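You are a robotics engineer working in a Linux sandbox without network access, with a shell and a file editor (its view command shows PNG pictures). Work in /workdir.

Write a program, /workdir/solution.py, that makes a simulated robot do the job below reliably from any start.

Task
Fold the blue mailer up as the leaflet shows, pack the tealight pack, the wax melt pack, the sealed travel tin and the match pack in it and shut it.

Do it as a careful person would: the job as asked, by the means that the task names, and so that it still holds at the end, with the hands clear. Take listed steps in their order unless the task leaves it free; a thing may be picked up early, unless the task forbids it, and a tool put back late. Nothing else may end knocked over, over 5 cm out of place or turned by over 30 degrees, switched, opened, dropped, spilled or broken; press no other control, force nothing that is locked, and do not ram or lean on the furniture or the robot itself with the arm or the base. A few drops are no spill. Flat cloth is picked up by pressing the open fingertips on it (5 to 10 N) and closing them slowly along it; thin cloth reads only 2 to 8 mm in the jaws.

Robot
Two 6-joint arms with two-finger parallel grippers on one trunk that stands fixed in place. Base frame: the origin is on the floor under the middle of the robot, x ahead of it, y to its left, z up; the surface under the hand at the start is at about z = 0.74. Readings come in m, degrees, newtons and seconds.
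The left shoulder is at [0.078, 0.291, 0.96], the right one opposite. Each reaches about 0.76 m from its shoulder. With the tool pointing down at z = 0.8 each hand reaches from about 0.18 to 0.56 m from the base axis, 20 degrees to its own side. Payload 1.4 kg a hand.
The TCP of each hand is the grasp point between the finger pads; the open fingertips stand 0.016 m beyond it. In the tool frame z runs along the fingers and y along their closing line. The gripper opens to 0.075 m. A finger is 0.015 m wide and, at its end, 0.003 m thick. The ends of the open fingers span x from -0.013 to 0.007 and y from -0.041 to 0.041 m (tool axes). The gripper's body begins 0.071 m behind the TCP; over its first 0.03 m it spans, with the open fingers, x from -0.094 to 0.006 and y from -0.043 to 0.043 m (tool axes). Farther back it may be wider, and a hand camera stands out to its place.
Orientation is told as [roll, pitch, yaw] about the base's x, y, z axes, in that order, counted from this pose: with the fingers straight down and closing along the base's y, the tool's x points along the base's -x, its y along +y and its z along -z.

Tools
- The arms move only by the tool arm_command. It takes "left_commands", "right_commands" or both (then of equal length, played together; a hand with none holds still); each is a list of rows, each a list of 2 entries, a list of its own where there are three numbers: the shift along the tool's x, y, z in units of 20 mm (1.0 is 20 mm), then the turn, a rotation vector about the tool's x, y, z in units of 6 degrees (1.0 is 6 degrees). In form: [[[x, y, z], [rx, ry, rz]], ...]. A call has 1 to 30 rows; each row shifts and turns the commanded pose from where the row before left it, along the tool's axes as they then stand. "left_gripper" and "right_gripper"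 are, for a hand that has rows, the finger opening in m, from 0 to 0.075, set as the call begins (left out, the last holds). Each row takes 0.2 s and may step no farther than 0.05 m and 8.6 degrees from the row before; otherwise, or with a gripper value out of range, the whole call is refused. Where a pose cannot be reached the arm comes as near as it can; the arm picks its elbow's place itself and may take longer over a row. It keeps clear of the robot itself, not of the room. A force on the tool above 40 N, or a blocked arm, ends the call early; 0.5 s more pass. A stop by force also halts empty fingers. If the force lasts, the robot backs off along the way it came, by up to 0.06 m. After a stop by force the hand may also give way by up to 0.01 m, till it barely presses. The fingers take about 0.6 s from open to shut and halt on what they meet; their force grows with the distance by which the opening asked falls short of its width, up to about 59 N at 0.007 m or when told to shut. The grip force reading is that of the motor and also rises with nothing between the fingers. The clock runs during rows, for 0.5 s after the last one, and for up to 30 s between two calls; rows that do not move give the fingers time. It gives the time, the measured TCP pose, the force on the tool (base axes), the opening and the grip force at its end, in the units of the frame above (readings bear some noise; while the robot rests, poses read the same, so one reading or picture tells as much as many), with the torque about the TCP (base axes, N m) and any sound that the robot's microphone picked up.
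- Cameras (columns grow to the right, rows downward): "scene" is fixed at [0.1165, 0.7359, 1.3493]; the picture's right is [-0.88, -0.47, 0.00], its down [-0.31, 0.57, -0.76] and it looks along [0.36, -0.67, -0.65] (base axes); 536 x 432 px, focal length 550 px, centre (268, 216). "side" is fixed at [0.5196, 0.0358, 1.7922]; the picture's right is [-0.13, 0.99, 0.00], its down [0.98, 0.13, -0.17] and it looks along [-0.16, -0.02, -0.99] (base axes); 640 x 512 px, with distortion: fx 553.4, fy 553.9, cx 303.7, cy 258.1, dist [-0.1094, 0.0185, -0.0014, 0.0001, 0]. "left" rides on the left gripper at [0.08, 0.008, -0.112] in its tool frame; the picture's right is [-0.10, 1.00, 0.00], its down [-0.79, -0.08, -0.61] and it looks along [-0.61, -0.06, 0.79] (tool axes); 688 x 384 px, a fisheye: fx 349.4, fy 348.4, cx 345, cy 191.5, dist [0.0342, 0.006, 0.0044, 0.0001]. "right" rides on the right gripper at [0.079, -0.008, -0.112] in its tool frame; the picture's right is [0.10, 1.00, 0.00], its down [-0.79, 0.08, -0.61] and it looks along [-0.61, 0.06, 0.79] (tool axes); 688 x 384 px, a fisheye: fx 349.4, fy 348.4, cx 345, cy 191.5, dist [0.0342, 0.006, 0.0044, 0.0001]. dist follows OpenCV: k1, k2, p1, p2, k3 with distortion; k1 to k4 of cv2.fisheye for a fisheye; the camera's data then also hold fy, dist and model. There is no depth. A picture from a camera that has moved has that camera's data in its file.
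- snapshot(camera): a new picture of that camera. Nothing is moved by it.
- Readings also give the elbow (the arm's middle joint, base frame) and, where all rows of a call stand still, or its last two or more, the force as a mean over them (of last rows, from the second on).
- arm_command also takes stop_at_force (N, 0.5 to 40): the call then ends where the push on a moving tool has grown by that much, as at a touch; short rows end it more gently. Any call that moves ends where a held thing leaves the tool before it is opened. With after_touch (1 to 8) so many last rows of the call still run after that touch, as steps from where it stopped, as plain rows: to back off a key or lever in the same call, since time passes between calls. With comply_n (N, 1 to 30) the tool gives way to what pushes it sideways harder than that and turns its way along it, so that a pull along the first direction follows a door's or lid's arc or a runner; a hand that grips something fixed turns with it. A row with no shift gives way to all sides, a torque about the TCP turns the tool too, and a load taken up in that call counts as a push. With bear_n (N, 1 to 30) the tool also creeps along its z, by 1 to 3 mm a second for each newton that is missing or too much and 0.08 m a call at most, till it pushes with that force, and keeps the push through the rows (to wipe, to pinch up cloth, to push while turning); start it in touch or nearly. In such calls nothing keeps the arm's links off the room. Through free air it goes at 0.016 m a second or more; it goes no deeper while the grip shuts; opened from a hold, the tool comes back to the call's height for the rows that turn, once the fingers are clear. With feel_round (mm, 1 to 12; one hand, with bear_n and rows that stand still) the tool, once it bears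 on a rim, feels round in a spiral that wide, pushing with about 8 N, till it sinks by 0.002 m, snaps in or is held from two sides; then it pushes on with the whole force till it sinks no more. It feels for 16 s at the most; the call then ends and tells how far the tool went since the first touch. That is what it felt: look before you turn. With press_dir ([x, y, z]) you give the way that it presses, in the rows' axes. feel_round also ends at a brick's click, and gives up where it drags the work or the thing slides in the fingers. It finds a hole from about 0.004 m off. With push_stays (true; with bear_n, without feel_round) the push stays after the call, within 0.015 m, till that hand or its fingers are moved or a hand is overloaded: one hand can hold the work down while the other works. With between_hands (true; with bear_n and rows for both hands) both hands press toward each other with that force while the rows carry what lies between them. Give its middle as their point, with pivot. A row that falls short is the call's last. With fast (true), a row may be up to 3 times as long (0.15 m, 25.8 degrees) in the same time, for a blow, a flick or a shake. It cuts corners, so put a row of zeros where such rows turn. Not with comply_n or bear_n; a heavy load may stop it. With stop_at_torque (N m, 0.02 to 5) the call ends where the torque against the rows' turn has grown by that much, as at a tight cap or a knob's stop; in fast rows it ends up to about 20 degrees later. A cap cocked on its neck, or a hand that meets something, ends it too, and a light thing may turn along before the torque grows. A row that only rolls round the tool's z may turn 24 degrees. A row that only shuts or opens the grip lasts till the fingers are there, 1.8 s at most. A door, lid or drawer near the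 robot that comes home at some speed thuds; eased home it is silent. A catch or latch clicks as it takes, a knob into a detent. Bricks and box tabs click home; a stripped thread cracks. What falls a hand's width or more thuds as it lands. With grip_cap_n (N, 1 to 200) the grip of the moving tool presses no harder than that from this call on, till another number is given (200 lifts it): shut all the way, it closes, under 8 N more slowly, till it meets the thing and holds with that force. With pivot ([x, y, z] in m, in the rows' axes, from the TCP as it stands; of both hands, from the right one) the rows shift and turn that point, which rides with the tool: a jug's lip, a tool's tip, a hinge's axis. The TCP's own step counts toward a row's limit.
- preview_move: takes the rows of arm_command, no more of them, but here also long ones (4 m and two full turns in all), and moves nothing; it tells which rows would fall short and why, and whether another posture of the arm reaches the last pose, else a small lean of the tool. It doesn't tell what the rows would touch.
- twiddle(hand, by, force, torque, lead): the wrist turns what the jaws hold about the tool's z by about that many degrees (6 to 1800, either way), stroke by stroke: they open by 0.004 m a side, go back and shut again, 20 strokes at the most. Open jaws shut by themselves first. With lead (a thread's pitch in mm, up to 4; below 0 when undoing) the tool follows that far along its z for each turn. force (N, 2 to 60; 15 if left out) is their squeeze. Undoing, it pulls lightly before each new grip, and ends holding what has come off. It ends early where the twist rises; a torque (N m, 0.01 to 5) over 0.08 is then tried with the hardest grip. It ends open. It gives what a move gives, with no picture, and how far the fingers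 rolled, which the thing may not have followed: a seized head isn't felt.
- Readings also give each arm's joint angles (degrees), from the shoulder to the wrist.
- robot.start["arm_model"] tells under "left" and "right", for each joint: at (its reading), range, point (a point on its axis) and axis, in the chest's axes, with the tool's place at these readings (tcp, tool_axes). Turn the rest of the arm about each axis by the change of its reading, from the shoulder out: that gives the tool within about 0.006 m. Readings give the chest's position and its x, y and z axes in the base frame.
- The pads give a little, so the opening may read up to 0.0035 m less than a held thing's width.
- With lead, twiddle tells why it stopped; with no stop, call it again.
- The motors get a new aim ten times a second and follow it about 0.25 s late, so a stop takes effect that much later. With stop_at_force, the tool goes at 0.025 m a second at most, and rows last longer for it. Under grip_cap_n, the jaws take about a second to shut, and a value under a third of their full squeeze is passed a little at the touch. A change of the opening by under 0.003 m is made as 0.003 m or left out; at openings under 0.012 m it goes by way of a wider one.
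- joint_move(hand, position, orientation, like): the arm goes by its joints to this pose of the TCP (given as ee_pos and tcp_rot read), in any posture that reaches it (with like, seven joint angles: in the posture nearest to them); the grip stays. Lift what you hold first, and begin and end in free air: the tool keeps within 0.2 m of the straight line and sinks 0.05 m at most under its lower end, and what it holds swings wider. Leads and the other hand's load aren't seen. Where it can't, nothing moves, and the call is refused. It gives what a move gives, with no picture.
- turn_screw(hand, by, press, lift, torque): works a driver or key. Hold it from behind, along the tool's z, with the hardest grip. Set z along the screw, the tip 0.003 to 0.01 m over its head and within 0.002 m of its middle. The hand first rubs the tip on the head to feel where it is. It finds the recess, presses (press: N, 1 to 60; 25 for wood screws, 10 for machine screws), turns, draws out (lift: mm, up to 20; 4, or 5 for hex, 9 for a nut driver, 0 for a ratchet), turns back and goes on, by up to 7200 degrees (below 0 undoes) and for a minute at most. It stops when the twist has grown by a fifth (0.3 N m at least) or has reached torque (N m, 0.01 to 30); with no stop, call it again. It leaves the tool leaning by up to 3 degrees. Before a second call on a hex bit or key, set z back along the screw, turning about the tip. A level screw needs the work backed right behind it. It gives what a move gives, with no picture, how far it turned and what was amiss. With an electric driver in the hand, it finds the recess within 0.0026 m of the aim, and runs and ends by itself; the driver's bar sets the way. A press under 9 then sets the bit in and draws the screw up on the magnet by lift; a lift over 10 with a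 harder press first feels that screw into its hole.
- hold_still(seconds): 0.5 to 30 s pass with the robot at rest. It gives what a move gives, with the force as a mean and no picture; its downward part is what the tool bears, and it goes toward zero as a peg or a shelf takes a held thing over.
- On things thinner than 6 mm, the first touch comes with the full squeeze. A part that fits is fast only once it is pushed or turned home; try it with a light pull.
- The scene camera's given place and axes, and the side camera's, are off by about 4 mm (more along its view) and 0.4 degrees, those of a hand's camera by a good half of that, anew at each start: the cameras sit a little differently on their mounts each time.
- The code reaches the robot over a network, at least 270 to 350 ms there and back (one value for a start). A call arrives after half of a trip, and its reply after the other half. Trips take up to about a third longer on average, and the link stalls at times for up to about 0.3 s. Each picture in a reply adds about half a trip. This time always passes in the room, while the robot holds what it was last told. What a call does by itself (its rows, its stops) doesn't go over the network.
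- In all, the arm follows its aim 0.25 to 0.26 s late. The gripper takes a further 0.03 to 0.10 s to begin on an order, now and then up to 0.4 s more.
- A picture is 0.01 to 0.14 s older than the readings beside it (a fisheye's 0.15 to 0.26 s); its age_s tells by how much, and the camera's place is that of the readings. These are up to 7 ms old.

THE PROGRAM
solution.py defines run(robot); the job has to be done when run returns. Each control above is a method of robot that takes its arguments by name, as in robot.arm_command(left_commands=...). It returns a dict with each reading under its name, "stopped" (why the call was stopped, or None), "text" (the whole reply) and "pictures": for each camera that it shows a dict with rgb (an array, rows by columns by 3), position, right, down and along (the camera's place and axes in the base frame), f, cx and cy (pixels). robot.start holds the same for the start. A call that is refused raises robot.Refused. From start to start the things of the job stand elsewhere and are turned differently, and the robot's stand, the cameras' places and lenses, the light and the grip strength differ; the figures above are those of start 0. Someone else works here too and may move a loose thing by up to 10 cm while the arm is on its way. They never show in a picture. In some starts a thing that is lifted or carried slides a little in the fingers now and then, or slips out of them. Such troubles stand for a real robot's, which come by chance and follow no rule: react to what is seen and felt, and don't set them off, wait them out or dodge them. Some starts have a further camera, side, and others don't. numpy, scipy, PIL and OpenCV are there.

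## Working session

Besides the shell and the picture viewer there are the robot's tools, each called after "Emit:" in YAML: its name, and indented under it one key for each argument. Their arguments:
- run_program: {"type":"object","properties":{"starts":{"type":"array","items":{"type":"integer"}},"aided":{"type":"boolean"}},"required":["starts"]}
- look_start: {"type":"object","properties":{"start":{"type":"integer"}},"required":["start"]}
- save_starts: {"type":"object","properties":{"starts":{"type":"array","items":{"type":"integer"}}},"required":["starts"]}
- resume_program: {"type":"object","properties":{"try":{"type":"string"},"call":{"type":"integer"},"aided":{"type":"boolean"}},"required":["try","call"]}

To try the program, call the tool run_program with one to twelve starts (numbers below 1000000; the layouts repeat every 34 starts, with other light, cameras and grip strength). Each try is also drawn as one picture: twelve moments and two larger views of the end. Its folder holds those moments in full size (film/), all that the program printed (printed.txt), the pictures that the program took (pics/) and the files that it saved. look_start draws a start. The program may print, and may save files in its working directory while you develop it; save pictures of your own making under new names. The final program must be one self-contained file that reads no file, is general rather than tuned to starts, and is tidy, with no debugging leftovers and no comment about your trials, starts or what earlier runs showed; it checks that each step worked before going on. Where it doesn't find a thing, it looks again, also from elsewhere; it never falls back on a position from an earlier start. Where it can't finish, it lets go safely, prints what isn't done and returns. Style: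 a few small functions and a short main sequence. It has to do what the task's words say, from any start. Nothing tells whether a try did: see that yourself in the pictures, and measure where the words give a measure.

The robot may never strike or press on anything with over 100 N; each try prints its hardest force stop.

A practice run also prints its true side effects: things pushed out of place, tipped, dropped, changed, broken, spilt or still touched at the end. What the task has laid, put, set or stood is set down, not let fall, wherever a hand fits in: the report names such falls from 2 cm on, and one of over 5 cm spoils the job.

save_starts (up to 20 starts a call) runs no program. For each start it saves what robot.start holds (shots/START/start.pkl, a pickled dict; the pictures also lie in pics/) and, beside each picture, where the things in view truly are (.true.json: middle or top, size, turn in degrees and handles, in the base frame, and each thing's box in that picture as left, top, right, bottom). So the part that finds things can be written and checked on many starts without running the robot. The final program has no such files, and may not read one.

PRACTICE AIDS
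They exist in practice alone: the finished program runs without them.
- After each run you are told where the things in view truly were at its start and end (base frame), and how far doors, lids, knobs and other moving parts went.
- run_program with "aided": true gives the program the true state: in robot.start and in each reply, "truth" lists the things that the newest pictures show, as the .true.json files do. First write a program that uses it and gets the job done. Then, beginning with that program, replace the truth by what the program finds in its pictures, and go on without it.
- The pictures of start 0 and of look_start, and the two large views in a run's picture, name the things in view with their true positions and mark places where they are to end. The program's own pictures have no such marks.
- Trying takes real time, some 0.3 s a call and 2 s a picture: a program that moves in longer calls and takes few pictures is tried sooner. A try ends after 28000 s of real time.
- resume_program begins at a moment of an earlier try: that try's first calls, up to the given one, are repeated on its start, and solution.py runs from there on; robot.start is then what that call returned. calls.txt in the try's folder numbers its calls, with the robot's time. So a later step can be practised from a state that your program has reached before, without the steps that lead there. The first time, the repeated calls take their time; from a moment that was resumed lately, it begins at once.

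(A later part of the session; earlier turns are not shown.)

```bash
cd /workdir; ls old
cat src/base.py src/blank.py src/rig.py
```

```text
exp
src_051
src_058
src_060
src_061
src_063
src_066
import re

import numpy as np
import cv2
from scipy.optimize import least_squares
from scipy.spatial.transform import Rotation as Rot

DOWN = np.diag([-1.0, 1.0, -1.0])


def unit(v):
    v = np.asarray(v, float)
    return v / np.linalg.norm(v)


def turn(axis, degrees):
    return cv2.Rodrigues(unit(axis) * np.radians(degrees))[0]


def pose(p, R=np.eye(3)):
    T = np.eye(4)
    T[:3, :3], T[:3, 3] = R, p
    return T


def apply(T, P):
    return np.asarray(P, float) @ T[:3, :3].T + T[:3, 3]


def rpy(r, p, y):
    return Rot.from_euler('xyz', [r, p, y], degrees=True).as_matrix() @ DOWN


def rotvec(R):
    return Rot.from_matrix(R).as_rotvec()


def blend(A, B, s):
    w = rotvec(A[:3, :3].T @ B[:3, :3])
    return pose(A[:3, 3] + s * (B[:3, 3] - A[:3, 3]), A[:3, :3] @ Rot.from_rotvec(s * w).as_matrix())


def apart(A, B):
    return np.linalg.norm(A[:3, 3] - B[:3, 3]), np.degrees(np.linalg.norm(rotvec(A[:3, :3].T @ B[:3, :3])))


class Kin:
    def __init__(self, model, chest):
        use = [0, 1, 3, 4, 5, 6]
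        self.at = np.radians(np.array(model['at'])[use])
        self.lo, self.hi = np.radians(np.array(model['range'])[use]).T
        self.point = np.array(model['point'])[use] + chest
        self.axis = np.array([unit(a) for a in np.array(model['axis'])[use]])
        R = Rot.from_matrix(np.array(model['tool_axes']).T).as_matrix()
        self.tool = pose(np.array(model['tcp']) + chest, R)
        self.K = [np.cross(np.eye(3), a) for a in self.axis]

    def fk(self, q):
        R, t, pts, axes = np.eye(3), np.zeros(3), [], []
        for K, a, p, d in zip(self.K, self.axis, self.point, q - self.at):
            pts.append(R @ p + t)
            axes.append(R @ a)
            J = np.eye(3) + np.sin(d) * K + (1 - np.cos(d)) * K @ K
            t, R = t + R @ (p - J @ p), R @ J
        return pose(t, R) @ self.tool, np.array(pts), np.array(axes)

    def jac(self, q):
        T, pts, axes = self.fk(q)
        return T, np.vstack([np.cross(axes, T[:3, 3] - pts).T, axes.T])

    def ik(self, T, q=None):
        q = self.at.copy() if q is None else q.copy()
        for _ in range(60):
            F, J = self.jac(q)
            e = np.r_[T[:3, 3] - F[:3, 3], cv2.Rodrigues(T[:3, :3] @ F[:3, :3].T)[0].ravel()]
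            if np.abs(e).max() < 2e-5:
                return q, np.degrees(min((q - self.lo).min(), (self.hi - q).min()))
            d = J.T @ np.linalg.solve(J @ J.T + 1e-4 * np.eye(6), e)
            q = np.clip(q + d * min(1, 0.4 / np.abs(d).max()), self.lo - 0.7, self.hi + 0.7)
        return q, -99.0


def project(p, P):
    d = np.asarray(P, float) - np.asarray(p['position'])
    x, y, z = d @ np.asarray(p['right']), d @ np.asarray(p['down']), d @ np.asarray(p['along'])
    if p.get('model') == 'fisheye':
        r = np.hypot(x, y) + 1e-12
        t, k = np.arctan2(r, z), p['dist']
        t = t * (1 + k[0] * t ** 2 + k[1] * t ** 4 + k[2] * t ** 6 + k[3] * t ** 8)
        u, v = x / r * t, y / r * t
    else:
        u, v = x / z, y / z
        if 'dist' in p:
            k1, k2, p1, p2, k3 = p['dist']
            r2 = u * u + v * v
            g = 1 + k1 * r2 + k2 * r2 ** 2 + k3 * r2 ** 3
            u, v = u * g + 2 * p1 * u * v + p2 * (r2 + 2 * u * u), v * g + p1 * (r2 + 2 * v * v) + 2 * p2 * u * v
    return np.stack([p['cx'] + p['f'] * u, p['cy'] + p.get('fy', p['f']) * v], -1)
from base import *

TABLE = 0.74
CARD = 0.0025
TIN = 'sealed travel tin'
ITEMS = {'tealight pack': (82, 42, 19), 'wax melt pack': (75, 40, 18), TIN: (50, 50, 21), 'match pack': (56, 36, 17)}


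def mirrored(points):
    return points + [(-x, y) for x, y in points[::-1]]


def build_panels():
    """name -> (parent, point on the crease, its axis, outline) in mm, in the flat blank's frame; the base tips about its back edge."""
    X, Y = np.array([1.0, 0, 0]), np.array([0, 1.0, 0])
    panels = {
        'base': (None, (0, 59), -X, mirrored([(93, -59), (93, 59)])),
        'front': ('base', (0, -59), -X, mirrored([(0, -106), (6, -108), (9, -112), (10, -116.5), (90, -116.5), (90, -59)])),
        'back': ('base', (0, 59), X, mirrored([(90, 59), (90, 117)])),
        'lid': ('back', (0, 117), X, mirrored([(82, 117), (82, 231.4)])),
        'tuck': ('lid', (0, 231.4), X, mirrored([(77.5, 231.4), (77.5, 264), (75, 273), (69, 280), (60, 283)])),
    }
    ear = [(90, 62), (140, 62), (145, 66), (145, 98), (121, 112), (90, 115)]
    for side, s in (('L', -1), ('R', 1)):
        parts = {
            'outer': ('base', 93.2, [(93.2, -59.5), (151.2, -59.5), (151.2, 59.5), (93.2, 59.5)]),
            'top': ('outer' + side, 151.2, [(151.2, -55.5), (158, -55.5), (158, 55.5), (151.2, 55.5)]),
            'inner': ('top' + side, 158, [(158, -55.5), (214, -52.5), (214, 52.5), (158, 55.5)]),
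            'fear': ('front', 90, [(x, -y) for x, y in ear[::-1]]),
            'bear': ('back', 90, ear),
            'wing': ('lid', 82, [(82, 120), (92, 122), (103, 129), (113, 139), (122, 152), (131, 168), (131, 207), (82, 225)]),
        }
        for name, (parent, x, outline) in parts.items():
            panels[name + side] = (parent, (s * x, 0), -s * Y, [(s * u, v) for u, v in outline][::s])
    return panels


PANELS = build_panels()


def crease_pose(name, angle):
    _, point, axis, _ = PANELS[name]
    R, p = turn(axis, angle), np.array([*point, CARD * 500]) / 1000
    return pose(p - R @ p, R)


def panel_pose(name, angles):
    parent = PANELS[name][0]
    return (panel_pose(parent, angles) if parent else np.eye(4)) @ crease_pose(name, angles[name])


def panel_poses(angles):
    poses = {}
    for name, (parent, *_) in PANELS.items():
        poses[name] = poses.get(parent, np.eye(4)) @ crease_pose(name, angles.get(name, 0.0))
    return poses
from see import *

SPRING = np.array([80, 80, 80, 10, 10, 10.0])
FLEX = np.array([0.31, 0.07, 0.03, 0.04, 0.1, 0.11])
APEX = np.array([[0.007, -0.0385, 0.0133], [0.007, 0.0385, 0.0133]])
HULL = np.array([(x, y, z) for x in (-94, 7) for y in (-45, 45) for z in (-71, -100)] + [(x, y, z) for x in (70, 102) for y in (-20, 20) for z in (-105, -135)]) / 1000
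FINGER = np.array([(x, y, z) for z, slant, thick in ((17, -7, 3), (-30, -52, 17), (-75, -94, 32)) for x in (slant, 8) for y in (-1, thick)])
NAME = {'L': 'left', 'R': 'right'}
FOLDS = list(PANELS)


class Failed(Exception):
    """A step has not worked."""


class Belief:
    """A Gaussian over the arms' and cameras' errors, the mailer's place and its fold angles."""
    ARM = [0.05] * 6 + [0.004] * 3 + [0.008] * 3
    CAMERA = [0.004, 0.004, 0.007] + [0.007] * 3
    PARTS = dict(place=[0.02, 0.02, 0.1], **{name: [0.05] for name in FOLDS},
                 left=ARM, right=ARM, scene=CAMERA, side=CAMERA, jitter=[0.0006] * 3 + [0.002] * 3)
    COARSE = np.array([0.005, 0.005, 0.04] + [3.5] * len(FOLDS) + [0.03] * 42)

    def __init__(self):
        ends = np.cumsum([len(v) for v in self.PARTS.values()])
        self.index = {k: np.arange(e - len(v), e) for (k, v), e in zip(self.PARTS.items(), ends)}
        self.x = np.zeros(ends[-1])
        self.cov = np.diag(np.concatenate(list(self.PARTS.values())) ** 2)

    def get(self, name, x=None):
        return (self.x if x is None else x)[self.index[name]]

    def reset(self, name, value, spread):
        i = self.index[name]
        self.x[i], self.cov[i], self.cov[:, i] = value, 0, 0
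        self.cov[i, i] = np.square(spread)

    def loosen(self, name, spread):
        i = self.index[name]
        self.cov[i, i] += np.square(spread)

    def place(self, x=None):
        return lying(self.get('place', x))

    def angles(self, x=None):
        return {name: float(self.get(name, x)[0]) for name in FOLDS}

    def frames(self, x=None):
        return frames_of(self.place(x), self.angles(x))

    def settle(self, views, free, spread):
        """A coarse fit, by silhouettes, of what is too uncertain for its edges to be found."""
        maps, steps = [card_map(view(self.x)) for _, view in views], np.eye(len(self.x))[free] * spread

        def score(z):
            x = self.x + z @ steps
            frames = self.frames(x)
            return sum(cover(view(x), shown, frames) for (_, view), shown in zip(views, maps)) / 40 - z @ z / 2
        z = np.zeros(len(free))
        for way in np.eye(len(free)):
            z = max((z + way * v for v in np.linspace(-3, 3, 13)), key=score)
        return self.x + climb(score, z, np.full(len(free), 0.4), 2)[1] @ steps

    def update(self, views, reaches=(14, 8, 4, 2)):
        """Fits the belief to views: (camera, function from the state to the posed picture). Gives the count of matched edge points."""
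        self.reset('jitter', 0, self.PARTS['jitter'])
        sigma = np.sqrt(np.diag(self.cov))
        parts = {camera for camera, _ in views} | {'jitter', 'place'} | {f for f in FOLDS if sigma[self.index[f]] > 0.1}
        active = np.sort(np.concatenate([self.index[k] for k in parts]))
        prior = np.linalg.inv(self.cov / np.outer(sigma, sigma))
        alone = sigma / np.sqrt(np.diag(prior))
        free = active[alone[active] > self.COARSE[active]]
        x = self.settle(views, free, alone) if len(free) else self.x.copy()
        for reach in reaches:
            frames = self.frames(x)
            found = [(view, find_edges(view(x), frames, reach)) for _, view in views]
            found = [(view, e) for view, e in found if e]
            if not found:
                return 0

            def misfit(x):
                frames = self.frames(x)
                return np.concatenate([edge_misfit(view(x), frames, e) for view, e in found])
            r0, x0 = misfit(x), x.copy()
            J = np.zeros((len(r0), len(x)))
            for i in active:
                J[:, i] = (misfit(x + np.eye(len(x))[i] * sigma[i] * 0.01) - r0) * 100
            for scale in np.geomspace(reach / 2, max(0.5, reach / 8), 8):
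                r = r0 + J @ ((x - x0) / sigma)
                w = 0.25 / (1 + (r / scale) ** 2) ** 2 / max(1, scale) ** 2
                H = J.T @ (J * w[:, None]) + prior
                x = x - sigma * np.linalg.solve(H, J.T @ (w * r) + prior @ ((x - self.x) / sigma))
        self.x, self.cov = x, np.linalg.inv(H) * np.outer(sigma, sigma)
        return int((abs(misfit(x)) < 1.2).sum())

    def agreement(self, views):
        """The share of the mailer's silhouette that shows blue, less the share that shows the table."""
        pics, frames = [view(self.x) for _, view in views], self.frames()
        maps = [card_map(pic) for pic in pics]
        return sum(cover(p, m, frames) for p, m in zip(pics, maps)) / (sum(cover(p, abs(m), frames) for p, m in zip(pics, maps)) + 1)


class Hand:
    """One arm: turns true poses and forces into commands, and readings into true poses and forces."""

    def __init__(self, rig, side):
        start = rig.robot.start
        self.rig, self.name = rig, NAME[side]
        self.kin = Kin(start['arm_model'][self.name], np.array(start['chest position']))
        self.cmd = self.read()
        self.mount = np.linalg.inv(self.cmd) @ camera_pose(start['pictures'][self.name])
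        self.shift = np.zeros(3)

    def reading(self, key):
        return self.rig.last[self.name + '_' + key]

    def opening(self):
        return self.reading('grip_width') * 1000

    def read(self):
        return pose(self.reading('ee_pos'), rpy(*self.reading('tcp_rot')))

    def solve(self, T):
        q, room = self.kin.ik(T, np.radians(self.reading('joint angles'))[[0, 1, 3, 4, 5, 6]])
        if room < -20 and apart(self.kin.fk(q)[0], T)[0] > 0.004:
            raise Failed('the %s hand cannot reach that far' % self.name)
        return q

    def reaches(self, T):
        """Whether the arm can stand at T, with some room to its joints' ends and to the robot's body."""
        hull = apply(T, HULL)
        return ((hull[:, 0] > 0.175) | (hull[:, 2] > 0.888)).all() and self.kin.ik(T)[1] > 8

    def bent(self, read):
        q = self.solve(read)
        return q + FLEX * (q - self.solve(self.cmd))

    def corrected(self, q, x=None):
        e = self.rig.belief.get(self.name, x)
        T = self.kin.fk(q + e[:6])[0]
        return pose(T[:3, 3] + e[6:9], cv2.Rodrigues(e[9:])[0] @ T[:3, :3])

    def true(self):
        return self.corrected(self.bent(self.read()))

    def command(self, T, *loads):
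        """The command under which the tool stands at T while it exerts the loads: force, point, force, point ..."""
        e = self.rig.belief.get(self.name)
        q = self.solve(pose(T[:3, 3] - e[6:9], cv2.Rodrigues(-e[9:])[0] @ T[:3, :3]))
        wrench = sum((np.r_[force, np.cross(point - T[:3, 3], force)] for force, point in zip(loads[::2], loads[1::2])), np.zeros(6))
        sprung = self.kin.jac(q)[1].T @ wrench / SPRING
        sprung /= max(1, np.degrees(abs(sprung).max()) / 13)
        return self.kin.fk(q - e[:6] + (1 + FLEX) * sprung)[0]

    def push(self):
        """The force that the fingertips exert, from how far the joints are sprung."""
        q = self.solve(self.read())
        T, J = self.kin.jac(q)
        A = J[:3].T + np.cross(J[3:].T, T[:3, :3] @ [0, 0, 0.015])
        return np.linalg.lstsq(A / SPRING[:, None], self.solve(self.cmd) - q, rcond=None)[0]

    def view(self, pic):
        q = self.bent(camera_pose(pic) @ np.linalg.inv(self.mount))
        belief, mount = self.rig.belief, pose(-self.shift) @ self.mount
        pic = dict(pic, fingers=[project(posed(pic, mount), (FINGER + (0, self.opening() / 2, 0)) * (1, s, 1) / 1000) for s in (-1, 1)])
        return lambda x: posed(pic, self.corrected(q, x) @ twist(belief.get('jitter', x)) @ mount)

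    def tip_shift(self, pic):
        """Where the open fingertips stand in the hand camera's picture, as a shift of the tool."""
        pic = posed(pic, self.mount)
        tips = [find_tip(pic, uv) for uv in project(pic, APEX)]
        if any(t is None for t in tips):
            return None
        fit = least_squares(lambda m: (project(pic, APEX + m / 1000) - tips).ravel(), np.zeros(3))
        return fit.x / 1000 if abs(fit.fun).max() < 1.5 else None


class Rig:
    """Both arms and the cameras."""

    def __init__(self, robot):
        self.robot, self.last, self.belief, self.clicks = robot, robot.start, Belief(), 0
        self.hands = {side: Hand(self, side) for side in 'LR'}
        self.fixed = [camera for camera in ('scene', 'side') if camera in robot.start['pictures']]

    def play(self, ways, grip, options):
        """One call along commanded poses. If card or an item slips from the jaws, it goes on from there."""
        call = dict(options)
        for side, way in ways.items():
            steps = [np.linalg.inv(A) @ B for A, B in zip([self.hands[side].cmd] + way, way)]
            call[NAME[side] + '_commands'] = [[(D[:3, 3] / 0.02).tolist(), (np.degrees(rotvec(D[:3, :3])) / 6).tolist()] for D in steps]
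            if side in grip:
                call[NAME[side] + '_gripper'] = float(np.clip(grip[side] / 1000, 0, 0.075))
        self.last = self.robot.arm_command(**call)
        stopped = self.last['stopped']
        self.clicks += sum(line.count('click') for line in self.last['text'].split('\n') if line.startswith('heard'))
        for side, way in ways.items():
            self.hands[side].cmd = self.hands[side].read() if stopped else way[-1]
        if stopped and 'left the tool' in stopped:
            row = int(re.search(r'\d+', stopped).group())
            self.send({side: way[row - 1:] for side, way in ways.items()}, grip=grip)
        elif stopped or 'out of reach' in self.last['text']:
            raise Failed(stopped or 'a hand could not get to its place')

    def send(self, paths, step=0.02, deg=6.0, grip=None, wait=0, **options):
        """Plays the commanded poses of both hands together, in rows of at most step and deg; grip is in mm."""
        grip = grip or {}
        paths = {h: [self.hands[h].cmd] + paths.get(h, []) for h in {*paths, *grip}}
        n = max(2, *map(len, paths.values()))
        paths = {h: p + p[-1:] * (n - len(p)) for h, p in paths.items()}
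        ways = {h: [] for h in paths}
        for i in range(1, n):
            gaps = [apart(p[i - 1], p[i]) for p in paths.values()]
            k = max(1, *(int(np.ceil(max(d / step, a / deg) - 1e-6)) for d, a in gaps))
            for h, p in paths.items():
                ways[h] += [blend(p[i - 1], p[i], (j + 1) / k) for j in range(k)]
        ways = {h: w + w[-1:] * wait for h, w in ways.items()}
        for first in range(0, max(map(len, ways.values())), 30):
            self.play({h: way[first:first + 30] for h, way in ways.items()}, grip, options)

    def move(self, **options):
        """Moves the hands (L=, R=) through true poses; a tuple adds the force to push with there."""
        paths = {h: options.pop(h) for h in 'LR' if h in options}
        paths = {h: p if isinstance(p, list) else [p] for h, p in paths.items()}
        self.send({h: [self.hands[h].command(*(a if isinstance(a, tuple) else (a,))) for a in p] for h, p in paths.items()}, **options)

    def pause(self, seconds):
        self.last = self.robot.hold_still(seconds=seconds)

    def jump(self, side, T):
        """Goes to T by the joints, which also puts an end to any doubt about the commanded pose."""
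        hand = self.hands[side]
        angles = Rot.from_matrix(T[:3, :3] @ DOWN).as_euler('xyz', degrees=True)
        self.last = self.robot.joint_move(hand=hand.name, position=T[:3, 3].tolist(), orientation=angles.tolist())
        hand.cmd = hand.read() if self.last['stopped'] else T

    def view(self, camera):
        pic = self.robot.snapshot(camera=camera)['pictures'][camera]
        for hand in self.hands.values():
            if hand.name == camera:
                return camera, hand.view(pic)
        return camera, lambda x: posed(pic, camera_pose(pic) @ twist(self.belief.get(camera, x)))
```

```bash
cd /workdir; cat src/fold.py src/items.py src/pack.py
```

```text
from rig import *

X, Y, Z = np.eye(3)
SIGN = {'L': -1, 'R': 1}
OTHER = {'L': 'R', 'R': 'L'}
PARK = {'L': pose([0.28, 0.33, 0.93], DOWN), 'R': pose([0.28, -0.33, 0.93], DOWN)}
TIP = np.array([0.001, 0.0, 0.0153])
TRAVEL = dict(step=0.035, deg=8)
HAND_BOXES = np.array([((-28, -45, -4), (8, 45, 17)), ((-50, -53, -28), (8, 53, -4)), ((-72, -60, -50), (8, 60, -28)),
                       ((-94, -66, -200), (8, 66, -50)), ((0, -20, -138), (102, 20, -105))]) / 1000


def aim(spin=0, out=0, back=0):
    """A hand's axes in the mailer's frame: fingers down and closing along x, camera in front;
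    then spun about z, and its body leant toward +y (back) and +x (out)."""
    return turn(Y, out) @ turn(X, -back) @ turn(Z, spin) @ np.array([[0, -1, 0], [-1, 0, 0], [0, 0, -1.0]])


def raised(T, mm):
    return pose(mm / 1000 * Z) @ T


class Arc:
    """The way of a fingertip that rides at a point of a panel while a crease turns."""

    def __init__(self, job, crease, point, axes, panel=None, pad=0, **bent):
        self.job, self.crease, self.point, self.axes, self.pad = job, crease, point, axes, pad
        self.panel, self.bent = panel or crease, bent

    def at(self, angle):
        return self.job.on_panel(self.panel, self.point, **self.bent, **{self.crease: angle})

    def spoke(self, angle):
        return (self.at(angle) - self.at(angle + 180)) / 2

    def spot(self, angle, across=0.0, along=0.0, shift=(0, 0, 0)):
        force = across * unit(self.spoke(angle + 90)) - along * unit(self.spoke(angle))
        axes = self.axes(angle) if callable(self.axes) else self.axes
        return self.job.spot(self.at(angle) + shift, axes, self.pad, force)

    def felt(self, near):
        """The angle at which the fingertip stands, and how hard it turns the panel."""
        tip, force = self.job.feel(self.job.worker, self.pad)
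        d = tip - self.at(near) + self.spoke(near)
        angle = near + np.degrees(np.arctan2(d @ self.spoke(near + 90), d @ self.spoke(near)))
        return angle, force @ unit(self.spoke(angle + 90))


class Job:
    """Two-handed work in the mailer's frame (mm), which may be mirrored in x."""

    def __init__(self, rig):
        self.rig, self.belief, self.holding, self.braced = rig, rig.belief, None, False
        self.items, self.room, self.latched, self.packed = {}, None, set(), set()
        self.sides('R')

    def sides(self, worker, mirror=None):
        self.worker, self.helper, self.mirror = worker, OTHER[worker], mirror or SIGN[worker]

    def frame(self):
        return self.belief.place() @ np.diag([self.mirror, 1, 1, 1])

    def name(self, panel):
        """The panel's full name; of a pair, the one on the +x side."""
        return panel if panel in PANELS else panel + 'LR'[self.mirror > 0]

    def angle(self, panel):
        return self.belief.angles()[self.name(panel)]

    def expect(self, spread=3.0, **angles):
        for panel, angle in angles.items():
            self.belief.reset(self.name(panel), angle, spread)

    def doubt(self, spread, *panels):
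        for panel in panels:
            self.belief.loosen(self.name(panel), spread)

    def on_panel(self, panel, point, **bent):
        angles = {**self.belief.angles(), **{self.name(k): v for k, v in bent.items()}}
        flip = np.array([self.mirror, 1, 1])
        return flip * apply(panel_pose(self.name(panel), angles), flip * point / 1000) * 1000

    def tip(self, pad):
        """A point of the fingertips in the tool's frame: pad is its offset along the closing line, or (toward the camera, that)."""
        x, y = pad if isinstance(pad, tuple) else (0, pad)
        return TIP + np.array([x, self.mirror * y, 0]) / 1000

    def spot(self, point, axes, pad=0, force=(0, 0, 0)):
        """Pose, force and contact point of a hand whose fingertip is at point."""
        M = self.frame()
        P, R = apply(M, np.divide(point, 1000)), M[:3, :3] @ axes @ np.diag([1, self.mirror, 1])
        return pose(P - R @ self.tip(pad), R), M[:3, :3] @ force, P

    def feel(self, side, pad=0):
        """A fingertip's place and push."""
        hand, back = self.rig.hands[side], np.linalg.inv(self.frame())
        return apply(back @ hand.true(), self.tip(pad)) * 1000, back[:3, :3] @ hand.push()

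    def lag(self, spot):
        """How far the working hand has stayed from a spot."""
        return apart(self.rig.hands[self.worker].true(), spot[0])[0] * 1000

    def help(self, spots, grip=None, **options):
        self.rig.move(**{self.helper: spots}, grip=None if grip is None else {self.helper: grip}, **options)

    def work(self, spots, grip=None, **options):
        """Moves the working hand, while a holding hand takes up its push."""
        paths = {self.worker: spots}
        if self.holding:
            T, press, P = self.holding
            if self.braced:
                paths[self.helper] = [(T, press, P, -force, point) for _, force, point in spots]
            else:
                extra = [0.5 * F * (1, 1, 0) + max(0, np.linalg.norm([*F[:2], max(F[2], 0)]) + 0.6 * min(F[2], 0)) * Z for _, F, _ in spots]
                paths[self.helper] = [(T, press - more, P) for more in extra]
        self.rig.move(**paths, grip=None if grip is None else {self.worker: grip}, **options)

    def hover(self, point, axes, grip):
        """Brings the helping hand to a point by the mailer, and follows if a look shows that to have moved."""
        for _ in range(3):
            goal = self.spot(point, axes)
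            self.help([goal], grip=grip, **TRAVEL)
            self.look(0.006)
            if apart(goal[0], self.spot(point, axes)[0])[0] < 0.018:
                return

    def hold(self, point, axes, press=7, above=70):
        """Pins the mailer to the table with the helping hand's closed fingertips."""
        p = np.array([*point, 4.0])
        self.hover(p + above * Z, axes, 0)
        self.holding = self.spot(p, axes, force=-press * Z)
        self.help([self.spot(p + 10 * Z, axes), self.spot(p, axes), self.holding], step=0.012)

    def pinch(self, point, axes, above=60):
        """Takes the upright front wall from above with the helping hand."""
        self.hover(np.add(point, above * Z), axes, 40)
        self.holding = self.spot(point, axes)
        self.help([self.holding], step=0.015)
        self.help([self.holding], grip=0, wait=3)
        self.expect(front=90)

    def bear(self, press):
        """Presses the pinched mailer down."""
        T, _, P = self.holding
        self.holding = T, -press * Z, P
        self.help([T, self.holding], step=0.012)

    def heel(self, degrees):
        """Lifts the pinched mailer's +x side, about the far end of its other side flap."""
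        M, foot, R = self.frame(), -0.2 * X, turn(Y, -degrees)
        self.help([self.holding[0], M @ pose(foot - R @ foot, R) @ np.linalg.inv(M) @ self.holding[0]], step=0.012)

    def let_go(self, above=70, grip=None):
        T, self.holding, self.braced = self.holding[0], None, False
        if grip:
            self.help([T], step=0.012)
            self.help([T], grip=grip, wait=2)
        self.help([T, raised(T, above)], step=0.015)

    def sweep(self, arc, start, end, across, along=0.0, stride=20):
        """Turns a panel along an arc, pushing as hard as it proves to need."""
        aimed = reached = start
        for _ in range(int((end - start) / stride) + 14):
            goal = min(end, aimed + stride, reached + stride + 5)
            self.work([arc.spot(a, across, along) for a in np.linspace(aimed, goal, 2 + int(abs(goal - aimed) / 15))[1:]], step=0.008)
            aimed = goal
            reached, felt = arc.felt(aimed)
            across = min(26, max(felt, across + 0.2 * np.radians(aimed - reached) * np.linalg.norm(arc.spoke(aimed))))
            self.expect(**{arc.crease: reached})
            if aimed == end and reached > end - 1.5:
                break
        if reached < end - 12:
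            raise Failed('the %s does not fold' % arc.crease)

    def look(self, moved=0.003, cameras=('left', 'right', 'scene')):
        """Corrects the belief by pictures, and seeks farther if the mailer is not where it was thought to be."""
        views = [self.rig.view(camera) for camera in cameras]
        for hand in NAME.values():
            self.belief.loosen(hand, [0] * 6 + [0.001] * 3 + [0.003] * 3)
        belief, fits = self.belief, []
        before = belief.x, belief.cov
        for spread in (moved, 0.035, 0.015):
            belief.x, belief.cov = before[0].copy(), before[1].copy()
            if len(fits) == 2:
                place = find_mailer([view(belief.x) for _, view in views], belief.angles())
                belief.reset('place', belief.get('place') if place is None else place, 0.001)
            belief.loosen('place', (spread, spread, min(8 * spread, 0.2)))
            matched = belief.update(views)
            fits.append((belief.agreement(views) - 0.03 * len(fits), belief.x, belief.cov))
            if not moved or (matched > 60 and fits[-1][0] > 0.88):
                break
        agreement, belief.x, belief.cov = max(fits, key=lambda fit: fit[0])
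        if agreement < 0.7:
            raise Failed('the mailer does not look as it should')
        return views

    def clearances(self, poses):
        """How far an open hand keeps from the standing parts of the mailer, at each of the poses."""
        rim = carried(self.belief.frames()[RIM_PANEL], RIM_POINT)
        points = np.vstack([rim, (rim + [rim[RIM_PANEL == k].mean(0) for k in RIM_PANEL]) / 2])
        points = points[points[:, 2] > TABLE + 0.015]
        local = np.array([apply(np.linalg.inv(T), points) for T in poses])[:, :, None]
        return np.linalg.norm(local - np.clip(local, HAND_BOXES[:, 0], HAND_BOXES[:, 1]), axis=3).min((1, 2), initial=1.0)

    def way_round(self, side, T):
        """A hand's way to T through free air, which swings out to its own side or goes over the top where the mailer stands in between."""
        def wide(A):
            return pose(-SIGN[side] * max(0, 0.28 + SIGN[side] * A[1, 3]) * Y) @ A

        def high(A):
            return pose(max(0, 1.02 - A[2, 3]) * Z) @ A

        def cost(way):
            poses = [blend(A, B, s) for A, B in zip([start] + way, way) for s in np.linspace(0, 1, 2 + int(apart(A, B)[0] / 0.015))]
            return np.sum(np.maximum(0, 0.04 - self.clearances(poses)) ** 2) + 2e-4 * len(way)
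        start = self.rig.hands[side].true()
        ways = [[T], [wide(start), T], [wide(T), T], [wide(start), wide(T), T]]
        if self.rig.hands[side].reaches(high(start)) and self.rig.hands[side].reaches(high(T)):
            ways.append([high(start), high(T), T])
        return min(ways, key=cost)

    def fly(self, goals, grip=None):
        self.rig.move(**{side: self.way_round(side, T) for side, T in goals.items()}, grip=None if grip is None else dict.fromkeys(goals, grip), **TRAVEL)

    def park(self, sides='LR'):
        self.fly({side: PARK[side] for side in sides})

    def withdraw(self):
        """Lets go of everything, draws both hands back along their fingers and parks them."""
        self.holding, self.braced = None, False
        busy = [side for side in (self.worker, self.helper) if apart(self.rig.hands[side].read(), PARK[side])[0] > 0.06]
        for side in busy:
            hand = self.rig.hands[side]
            T = hand.read()
            back = T @ pose(-0.07 * Z)
            for path, grip in (([T], hand.opening()), ([T], hand.opening() + 18), ([back, raised(back, 60)], None)):
                try:
                    self.rig.send({side: path}, grip=grip and {side: grip}, step=0.012, wait=2, grip_cap_n=200)
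                except Failed:
                    pass
        for side in (self.worker, self.helper):
            try:
                self.park(side)
            except Failed:
                pass
            self.rig.jump(side, PARK[side])
from fold import *

SIDE = {'tealight pack': 'L', 'wax melt pack': 'L', TIN: 'R', 'match pack': 'R'}
LOOKOUTS = (0.29, 0.28, 2), (0.45, 0.27, -5), (0.33, 0.42, 4), (0.26, 0.16, 14), (0.5, 0.4, -14), (0.42, 0.1, -10)
SOFT_GRIP = 12


def note_items(job, views, names, limit=0.04):
    """Notes where those of the items lie that show clearly. Gives their names."""
    pics, seen = [view(job.belief.x) for _, view in views], []
    for name in names:
        fits = [fit for pic in pics for fit in find_item(pic, name, job.items.get(name))]
        if fits and min(fit[0] for fit in fits) < limit:
            job.items[name] = min(fits, key=lambda fit: fit[0])[1]
            seen.append(name)
    return seen


def seek_items(job, names):
    """Looks for the items from one lookout after another."""
    missing = list(names)
    for x, y, pitch in LOOKOUTS:
        if not missing:
            return
        sides = sorted({SIDE[name] for name in missing})
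        goals = {s: pose([x, -SIGN[s] * y, 0.93], turn(Y, pitch) @ DOWN) for s in sides}
        if job.clearances(goals.values()).min() < 0.025:
            continue
        job.fly(goals, 75)
        for side in sides:
            seen = note_items(job, [job.rig.view(NAME[side])], [name for name in missing if SIDE[name] == side])
            missing = [name for name in missing if name not in seen]
    seen = missing and note_items(job, [job.rig.view(camera) for camera in (*job.rig.fixed, 'left', 'right')], missing, 0.07)
    if len(seen) < len(missing):
        raise Failed('the %s is nowhere to be seen' % next(name for name in missing if name not in seen))


def grasp_of(job, name, place, upright=False, margin=0.005):
    """The plainest pose, with the width between the jaws, in which a hand can close round an item; or None."""
    side, (length, width, _) = SIDE[name], ITEMS[name]
    skews = (0, 30, -30, 60, -60, 90) if name == TIN else (0,) if upright else (0, 15, -15, 28, -28) + (90, 75, 105) * (length < 60)
    leans = [(0, 0)] if upright else [(a, b) for a in (0, -12, 12, -24, 24, -36, -45) for b in (0, -9, 9)]
    options = [(skew, *lean) for skew in skews for lean in leans]
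    options.sort(key=lambda o: abs(o[1]) + 3 * abs(o[2]) + (name != TIN) * 1.5 * min(abs(o[0]), 10 + abs(o[0] - 90)))
    for skew, lean, tilt in options:
        spin = (SIGN[side] * np.degrees(place[2] * (name != TIN)) + 30 * (name == TIN) + skew + 60) % 180 - 60
        R = turn(Z, SIGN[side] * spin) @ turn(Y, lean) @ turn(X, tilt) @ DOWN
        T = pose(np.array([*place[:2], TABLE + 0.011 + 0.0004 * abs(tilt)]) - 0.008 * R[:, 2], R)
        way = T, T @ pose(-0.07 * Z)
        if job.room.admits(T) and all(map(job.rig.hands[side].reaches, way)) and job.clearances(way).min() > margin:
            return T, length if skew > 60 else width / np.cos(np.radians(skew * (name != TIN)))


def come_over(job, name, upright):
    """Brings a hand over an item till its camera shows it lying under the jaws. Gives the grasp."""
    side = SIDE[name]
    for _ in range(6):
        before = job.items[name]
        grasp = grasp_of(job, name, before, upright)
        if grasp is None:
            return None
        job.fly({side: grasp[0] @ pose(-0.07 * Z)}, 75)
        if not note_items(job, [job.rig.view(NAME[side])], [name], 0.05):
            seek_items(job, [name])
        elif np.linalg.norm(job.items[name][:2] - before[:2]) < 0.02:
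            return grasp_of(job, name, job.items[name], upright)
    raise Failed('the %s does not come into view under the hand' % name)


def pick(job, name, upright=False):
    """Takes an item with a light grip. Gives its pose in the hand, or None if there is no way to grasp it."""
    side = SIDE[name]
    for _ in range(4):
        grasp = come_over(job, name, upright)
        if grasp is None:
            return None
        T, width = grasp
        job.rig.move(**{side: [T @ pose(-0.03 * Z), T]}, grip={side: min(75, width + 26)}, step=0.015, wait=1)
        if apart(job.rig.hands[side].true(), T)[0] < 0.012:
            job.rig.move(**{side: T}, grip={side: 0}, grip_cap_n=SOFT_GRIP, wait=7)
            held = np.linalg.inv(job.rig.hands[side].true()) @ lying(job.items[name])
            held[1, 3] = -0.0105 * held[1, 2]
            if holds(job, name):
                return held
            job.rig.move(**{side: T}, grip={side: 75}, grip_cap_n=200, wait=2)
        job.rig.move(**{side: T @ pose(-0.07 * Z)})
    raise Failed('the %s does not come into the jaws' % name)


def holds(job, name):
    return ITEMS[name][1] - 6 < job.rig.hands[SIDE[name]].opening() < 62


def set_down(job, name, T):
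    """Lowers the held item till it stands. Tells whether it has got down as far as T."""
    job.rig.move(**{SIDE[name]: [raised(T, 8), (T, -2.5 * Z, T[:3, 3])]}, step=0.008, wait=1)
    return job.rig.hands[SIDE[name]].true()[2, 3] - T[2, 3] < 0.01


def ease_grip(job, name, T):
    side = SIDE[name]
    job.rig.move(**{side: T}, grip={side: min(75, max(job.rig.hands[side].opening(), ITEMS[name][1] - 2) + 9)}, grip_cap_n=200, wait=3)


def footprint(name, place):
    return apply(lying(place), item_points(name))[::2, :2]


def gap(points, others):
    return np.linalg.norm(points[:, None] - others[None], axis=2).min()


def free_spots(job, name, busy):
    """Places for an item, clear of the busy points and of the other items, the handiest first."""
    room, side = job.room, -SIGN[SIDE[name]]
    edge = room.left if side > 0 else room.right
    others = np.vstack([footprint(other, place) for other, place in job.items.items() if other != name])
    spots = [np.array([x, edge - side * inward, yaw]) for x in np.arange(max(0.27, room.near + 0.045), 0.6, 0.02)
             for inward in np.arange(0, 0.16, 0.02) for yaw in (0, 0.5, -0.5, 1.0, -1.0, 1.57)]
    for spot in sorted(spots, key=lambda p: np.hypot(p[0] - 0.43, p[1] - side * 0.33) + 0.02 * abs(p[2])):
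        outline = footprint(name, spot)
        if gap(outline, others) > 0.035 and not in_the_way(outline, busy) and grasp_of(job, name, spot, True, 0.03):
            yield spot


def in_the_way(outline, busy):
    return (np.linalg.norm(outline[:, None] - busy[None, :, :2], axis=2) < busy[:, 2]).any()


def put_aside(job, name, busy):
    """Moves an item to a free spot on its side of the table."""
    side, hand = SIDE[name], job.rig.hands[SIDE[name]]
    held = None if next(free_spots(job, name, busy), None) is None else pick(job, name)
    if held is None:
        return
    start = goal = hand.true()
    for _ in range(3):
        job.rig.move(**{side: raised(goal, 40)})
        goals = (lying(spot + [0, 0, half]) @ np.linalg.inv(held) for spot in free_spots(job, name, busy) for half in (0, np.pi))
        goal = next((T for T in goals if -60 < spin_of(side, T) < 120 and hand.reaches(T) and hand.reaches(raised(T, 40))), start)
        job.fly({side: raised(goal, 40)})
        if not holds(job, name) or set_down(job, name, goal):
            break
        busy = np.vstack([busy, (*goal[:2, 3], 0.05)])
    if holds(job, name):
        job.items[name] = place_of(goal @ held)
        ease_grip(job, name, goal)
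    job.rig.move(**{side: goal @ pose(-0.07 * Z)}, grip_cap_n=200)
    job.rig.send({}, grip={side: 75}, wait=2)
    if name not in note_items(job, [job.rig.view(NAME[side])], [other for other in ITEMS if SIDE[other] == side and other not in job.packed], 0.04):
        seek_items(job, [name])


def spin_of(side, T):
    """How far a hand's camera is turned from the robot toward that hand's own side."""
    return SIGN[side] * np.degrees(np.arctan2(-T[0, 1], T[1, 1]))


def place_of(T):
    return np.array([T[0, 3], T[1, 3], np.arctan2(T[1, 0], T[0, 0])])


def clear_table(job, busy):
    """Puts aside the items that lie in the way; busy holds discs (x, y, radius)."""
    for _ in range(3):
        for name in sorted(ITEMS, key=lambda name: -abs(job.items[name][1])):
            if in_the_way(footprint(name, job.items[name]), busy):
                put_aside(job, name, busy)
                job.park(SIDE[name])
from sides import *

BERTHS = {'tealight pack': (31, 30, -15), 'wax melt pack': (33, -19, 4), TIN: (44, 26, -15), 'match pack': (42, -23, 4)}


def in_mailer(job, name):
    """Whether the hand's camera shows the item's colour on the mailer's floor."""
    pic = job.rig.view(NAME[SIDE[name]])[1](job.belief.x)
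    floor = np.array([(x, y, 15) for x in range(-76, 77, 4) for y in range(-52, 57, 4)]) / 1000
    return sample(item_mask(pic['rgb'], name), project(pic, apply(job.belief.place(), floor))[None]).sum() > 20


def gate(job, height):
    return job.spot((175, -35, height), aim(90, 0, -8))


def lower_into_mailer(job, name):
    """Lowers the held item near the middle, then takes it to its berth with the hand leant away from the wall."""
    x, y, lean = BERTHS[name]
    for _ in range(3):
        job.work([job.spot((x - 14, y * 0.4, 85), aim(90, 0, -8))])
        job.look(0.006, (NAME[job.worker], 'scene'))
        job.work([job.spot((x - 14, y * 0.4, 34), aim(90, 0, min(lean, 0)))], step=0.012)
        if job.feel(job.worker)[0][2] < 46:
            floor = 6 + ITEMS[name][1] / 2 * np.sin(np.radians(abs(lean)))
            job.work([job.spot((x, y, floor + 22), aim(90, 0, lean))], step=0.008)
            berth = job.spot((x, y, floor), aim(90, 0, lean))[0]
            set_down(job, name, berth)
            ease_grip(job, name, berth)
            job.work([job.spot((x, y * 0.7, 45), aim(90, 0, lean)), job.spot((x, y * 0.4, 85), aim(90, 0, -8))], step=0.012)
            return
        x -= 8
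    raise Failed('the %s catches on a wall' % name)


def pack_item(job, name):
    if pick(job, name, upright=True) is None:
        put_aside(job, name, work_space(job))
        return False
    job.work([raised(job.rig.hands[job.worker].true(), 40)])
    job.fly({job.worker: gate(job, 45)[0]})
    job.work([gate(job, 85)])
    if holds(job, name):
        lower_into_mailer(job, name)
    job.rig.send({}, grip={job.worker: 75}, wait=2, grip_cap_n=200)
    done = in_mailer(job, name)
    job.work([gate(job, 85)], **TRAVEL)
    if not done:
        seek_items(job, [name])
    return done


def pack_items(job):
    face_robot(job)
    for name in ITEMS:
        job.sides(SIDE[name])
        for _ in range(4):
            if name not in job.packed:
                job.park(job.helper)
                if pack_item(job, name):
                    job.packed.add(name)
                    job.items[name] = job.belief.get('place')
        if name not in job.packed:
            raise Failed('the %s does not get into the mailer' % name)
    job.park()
    job.look(0.008)
```

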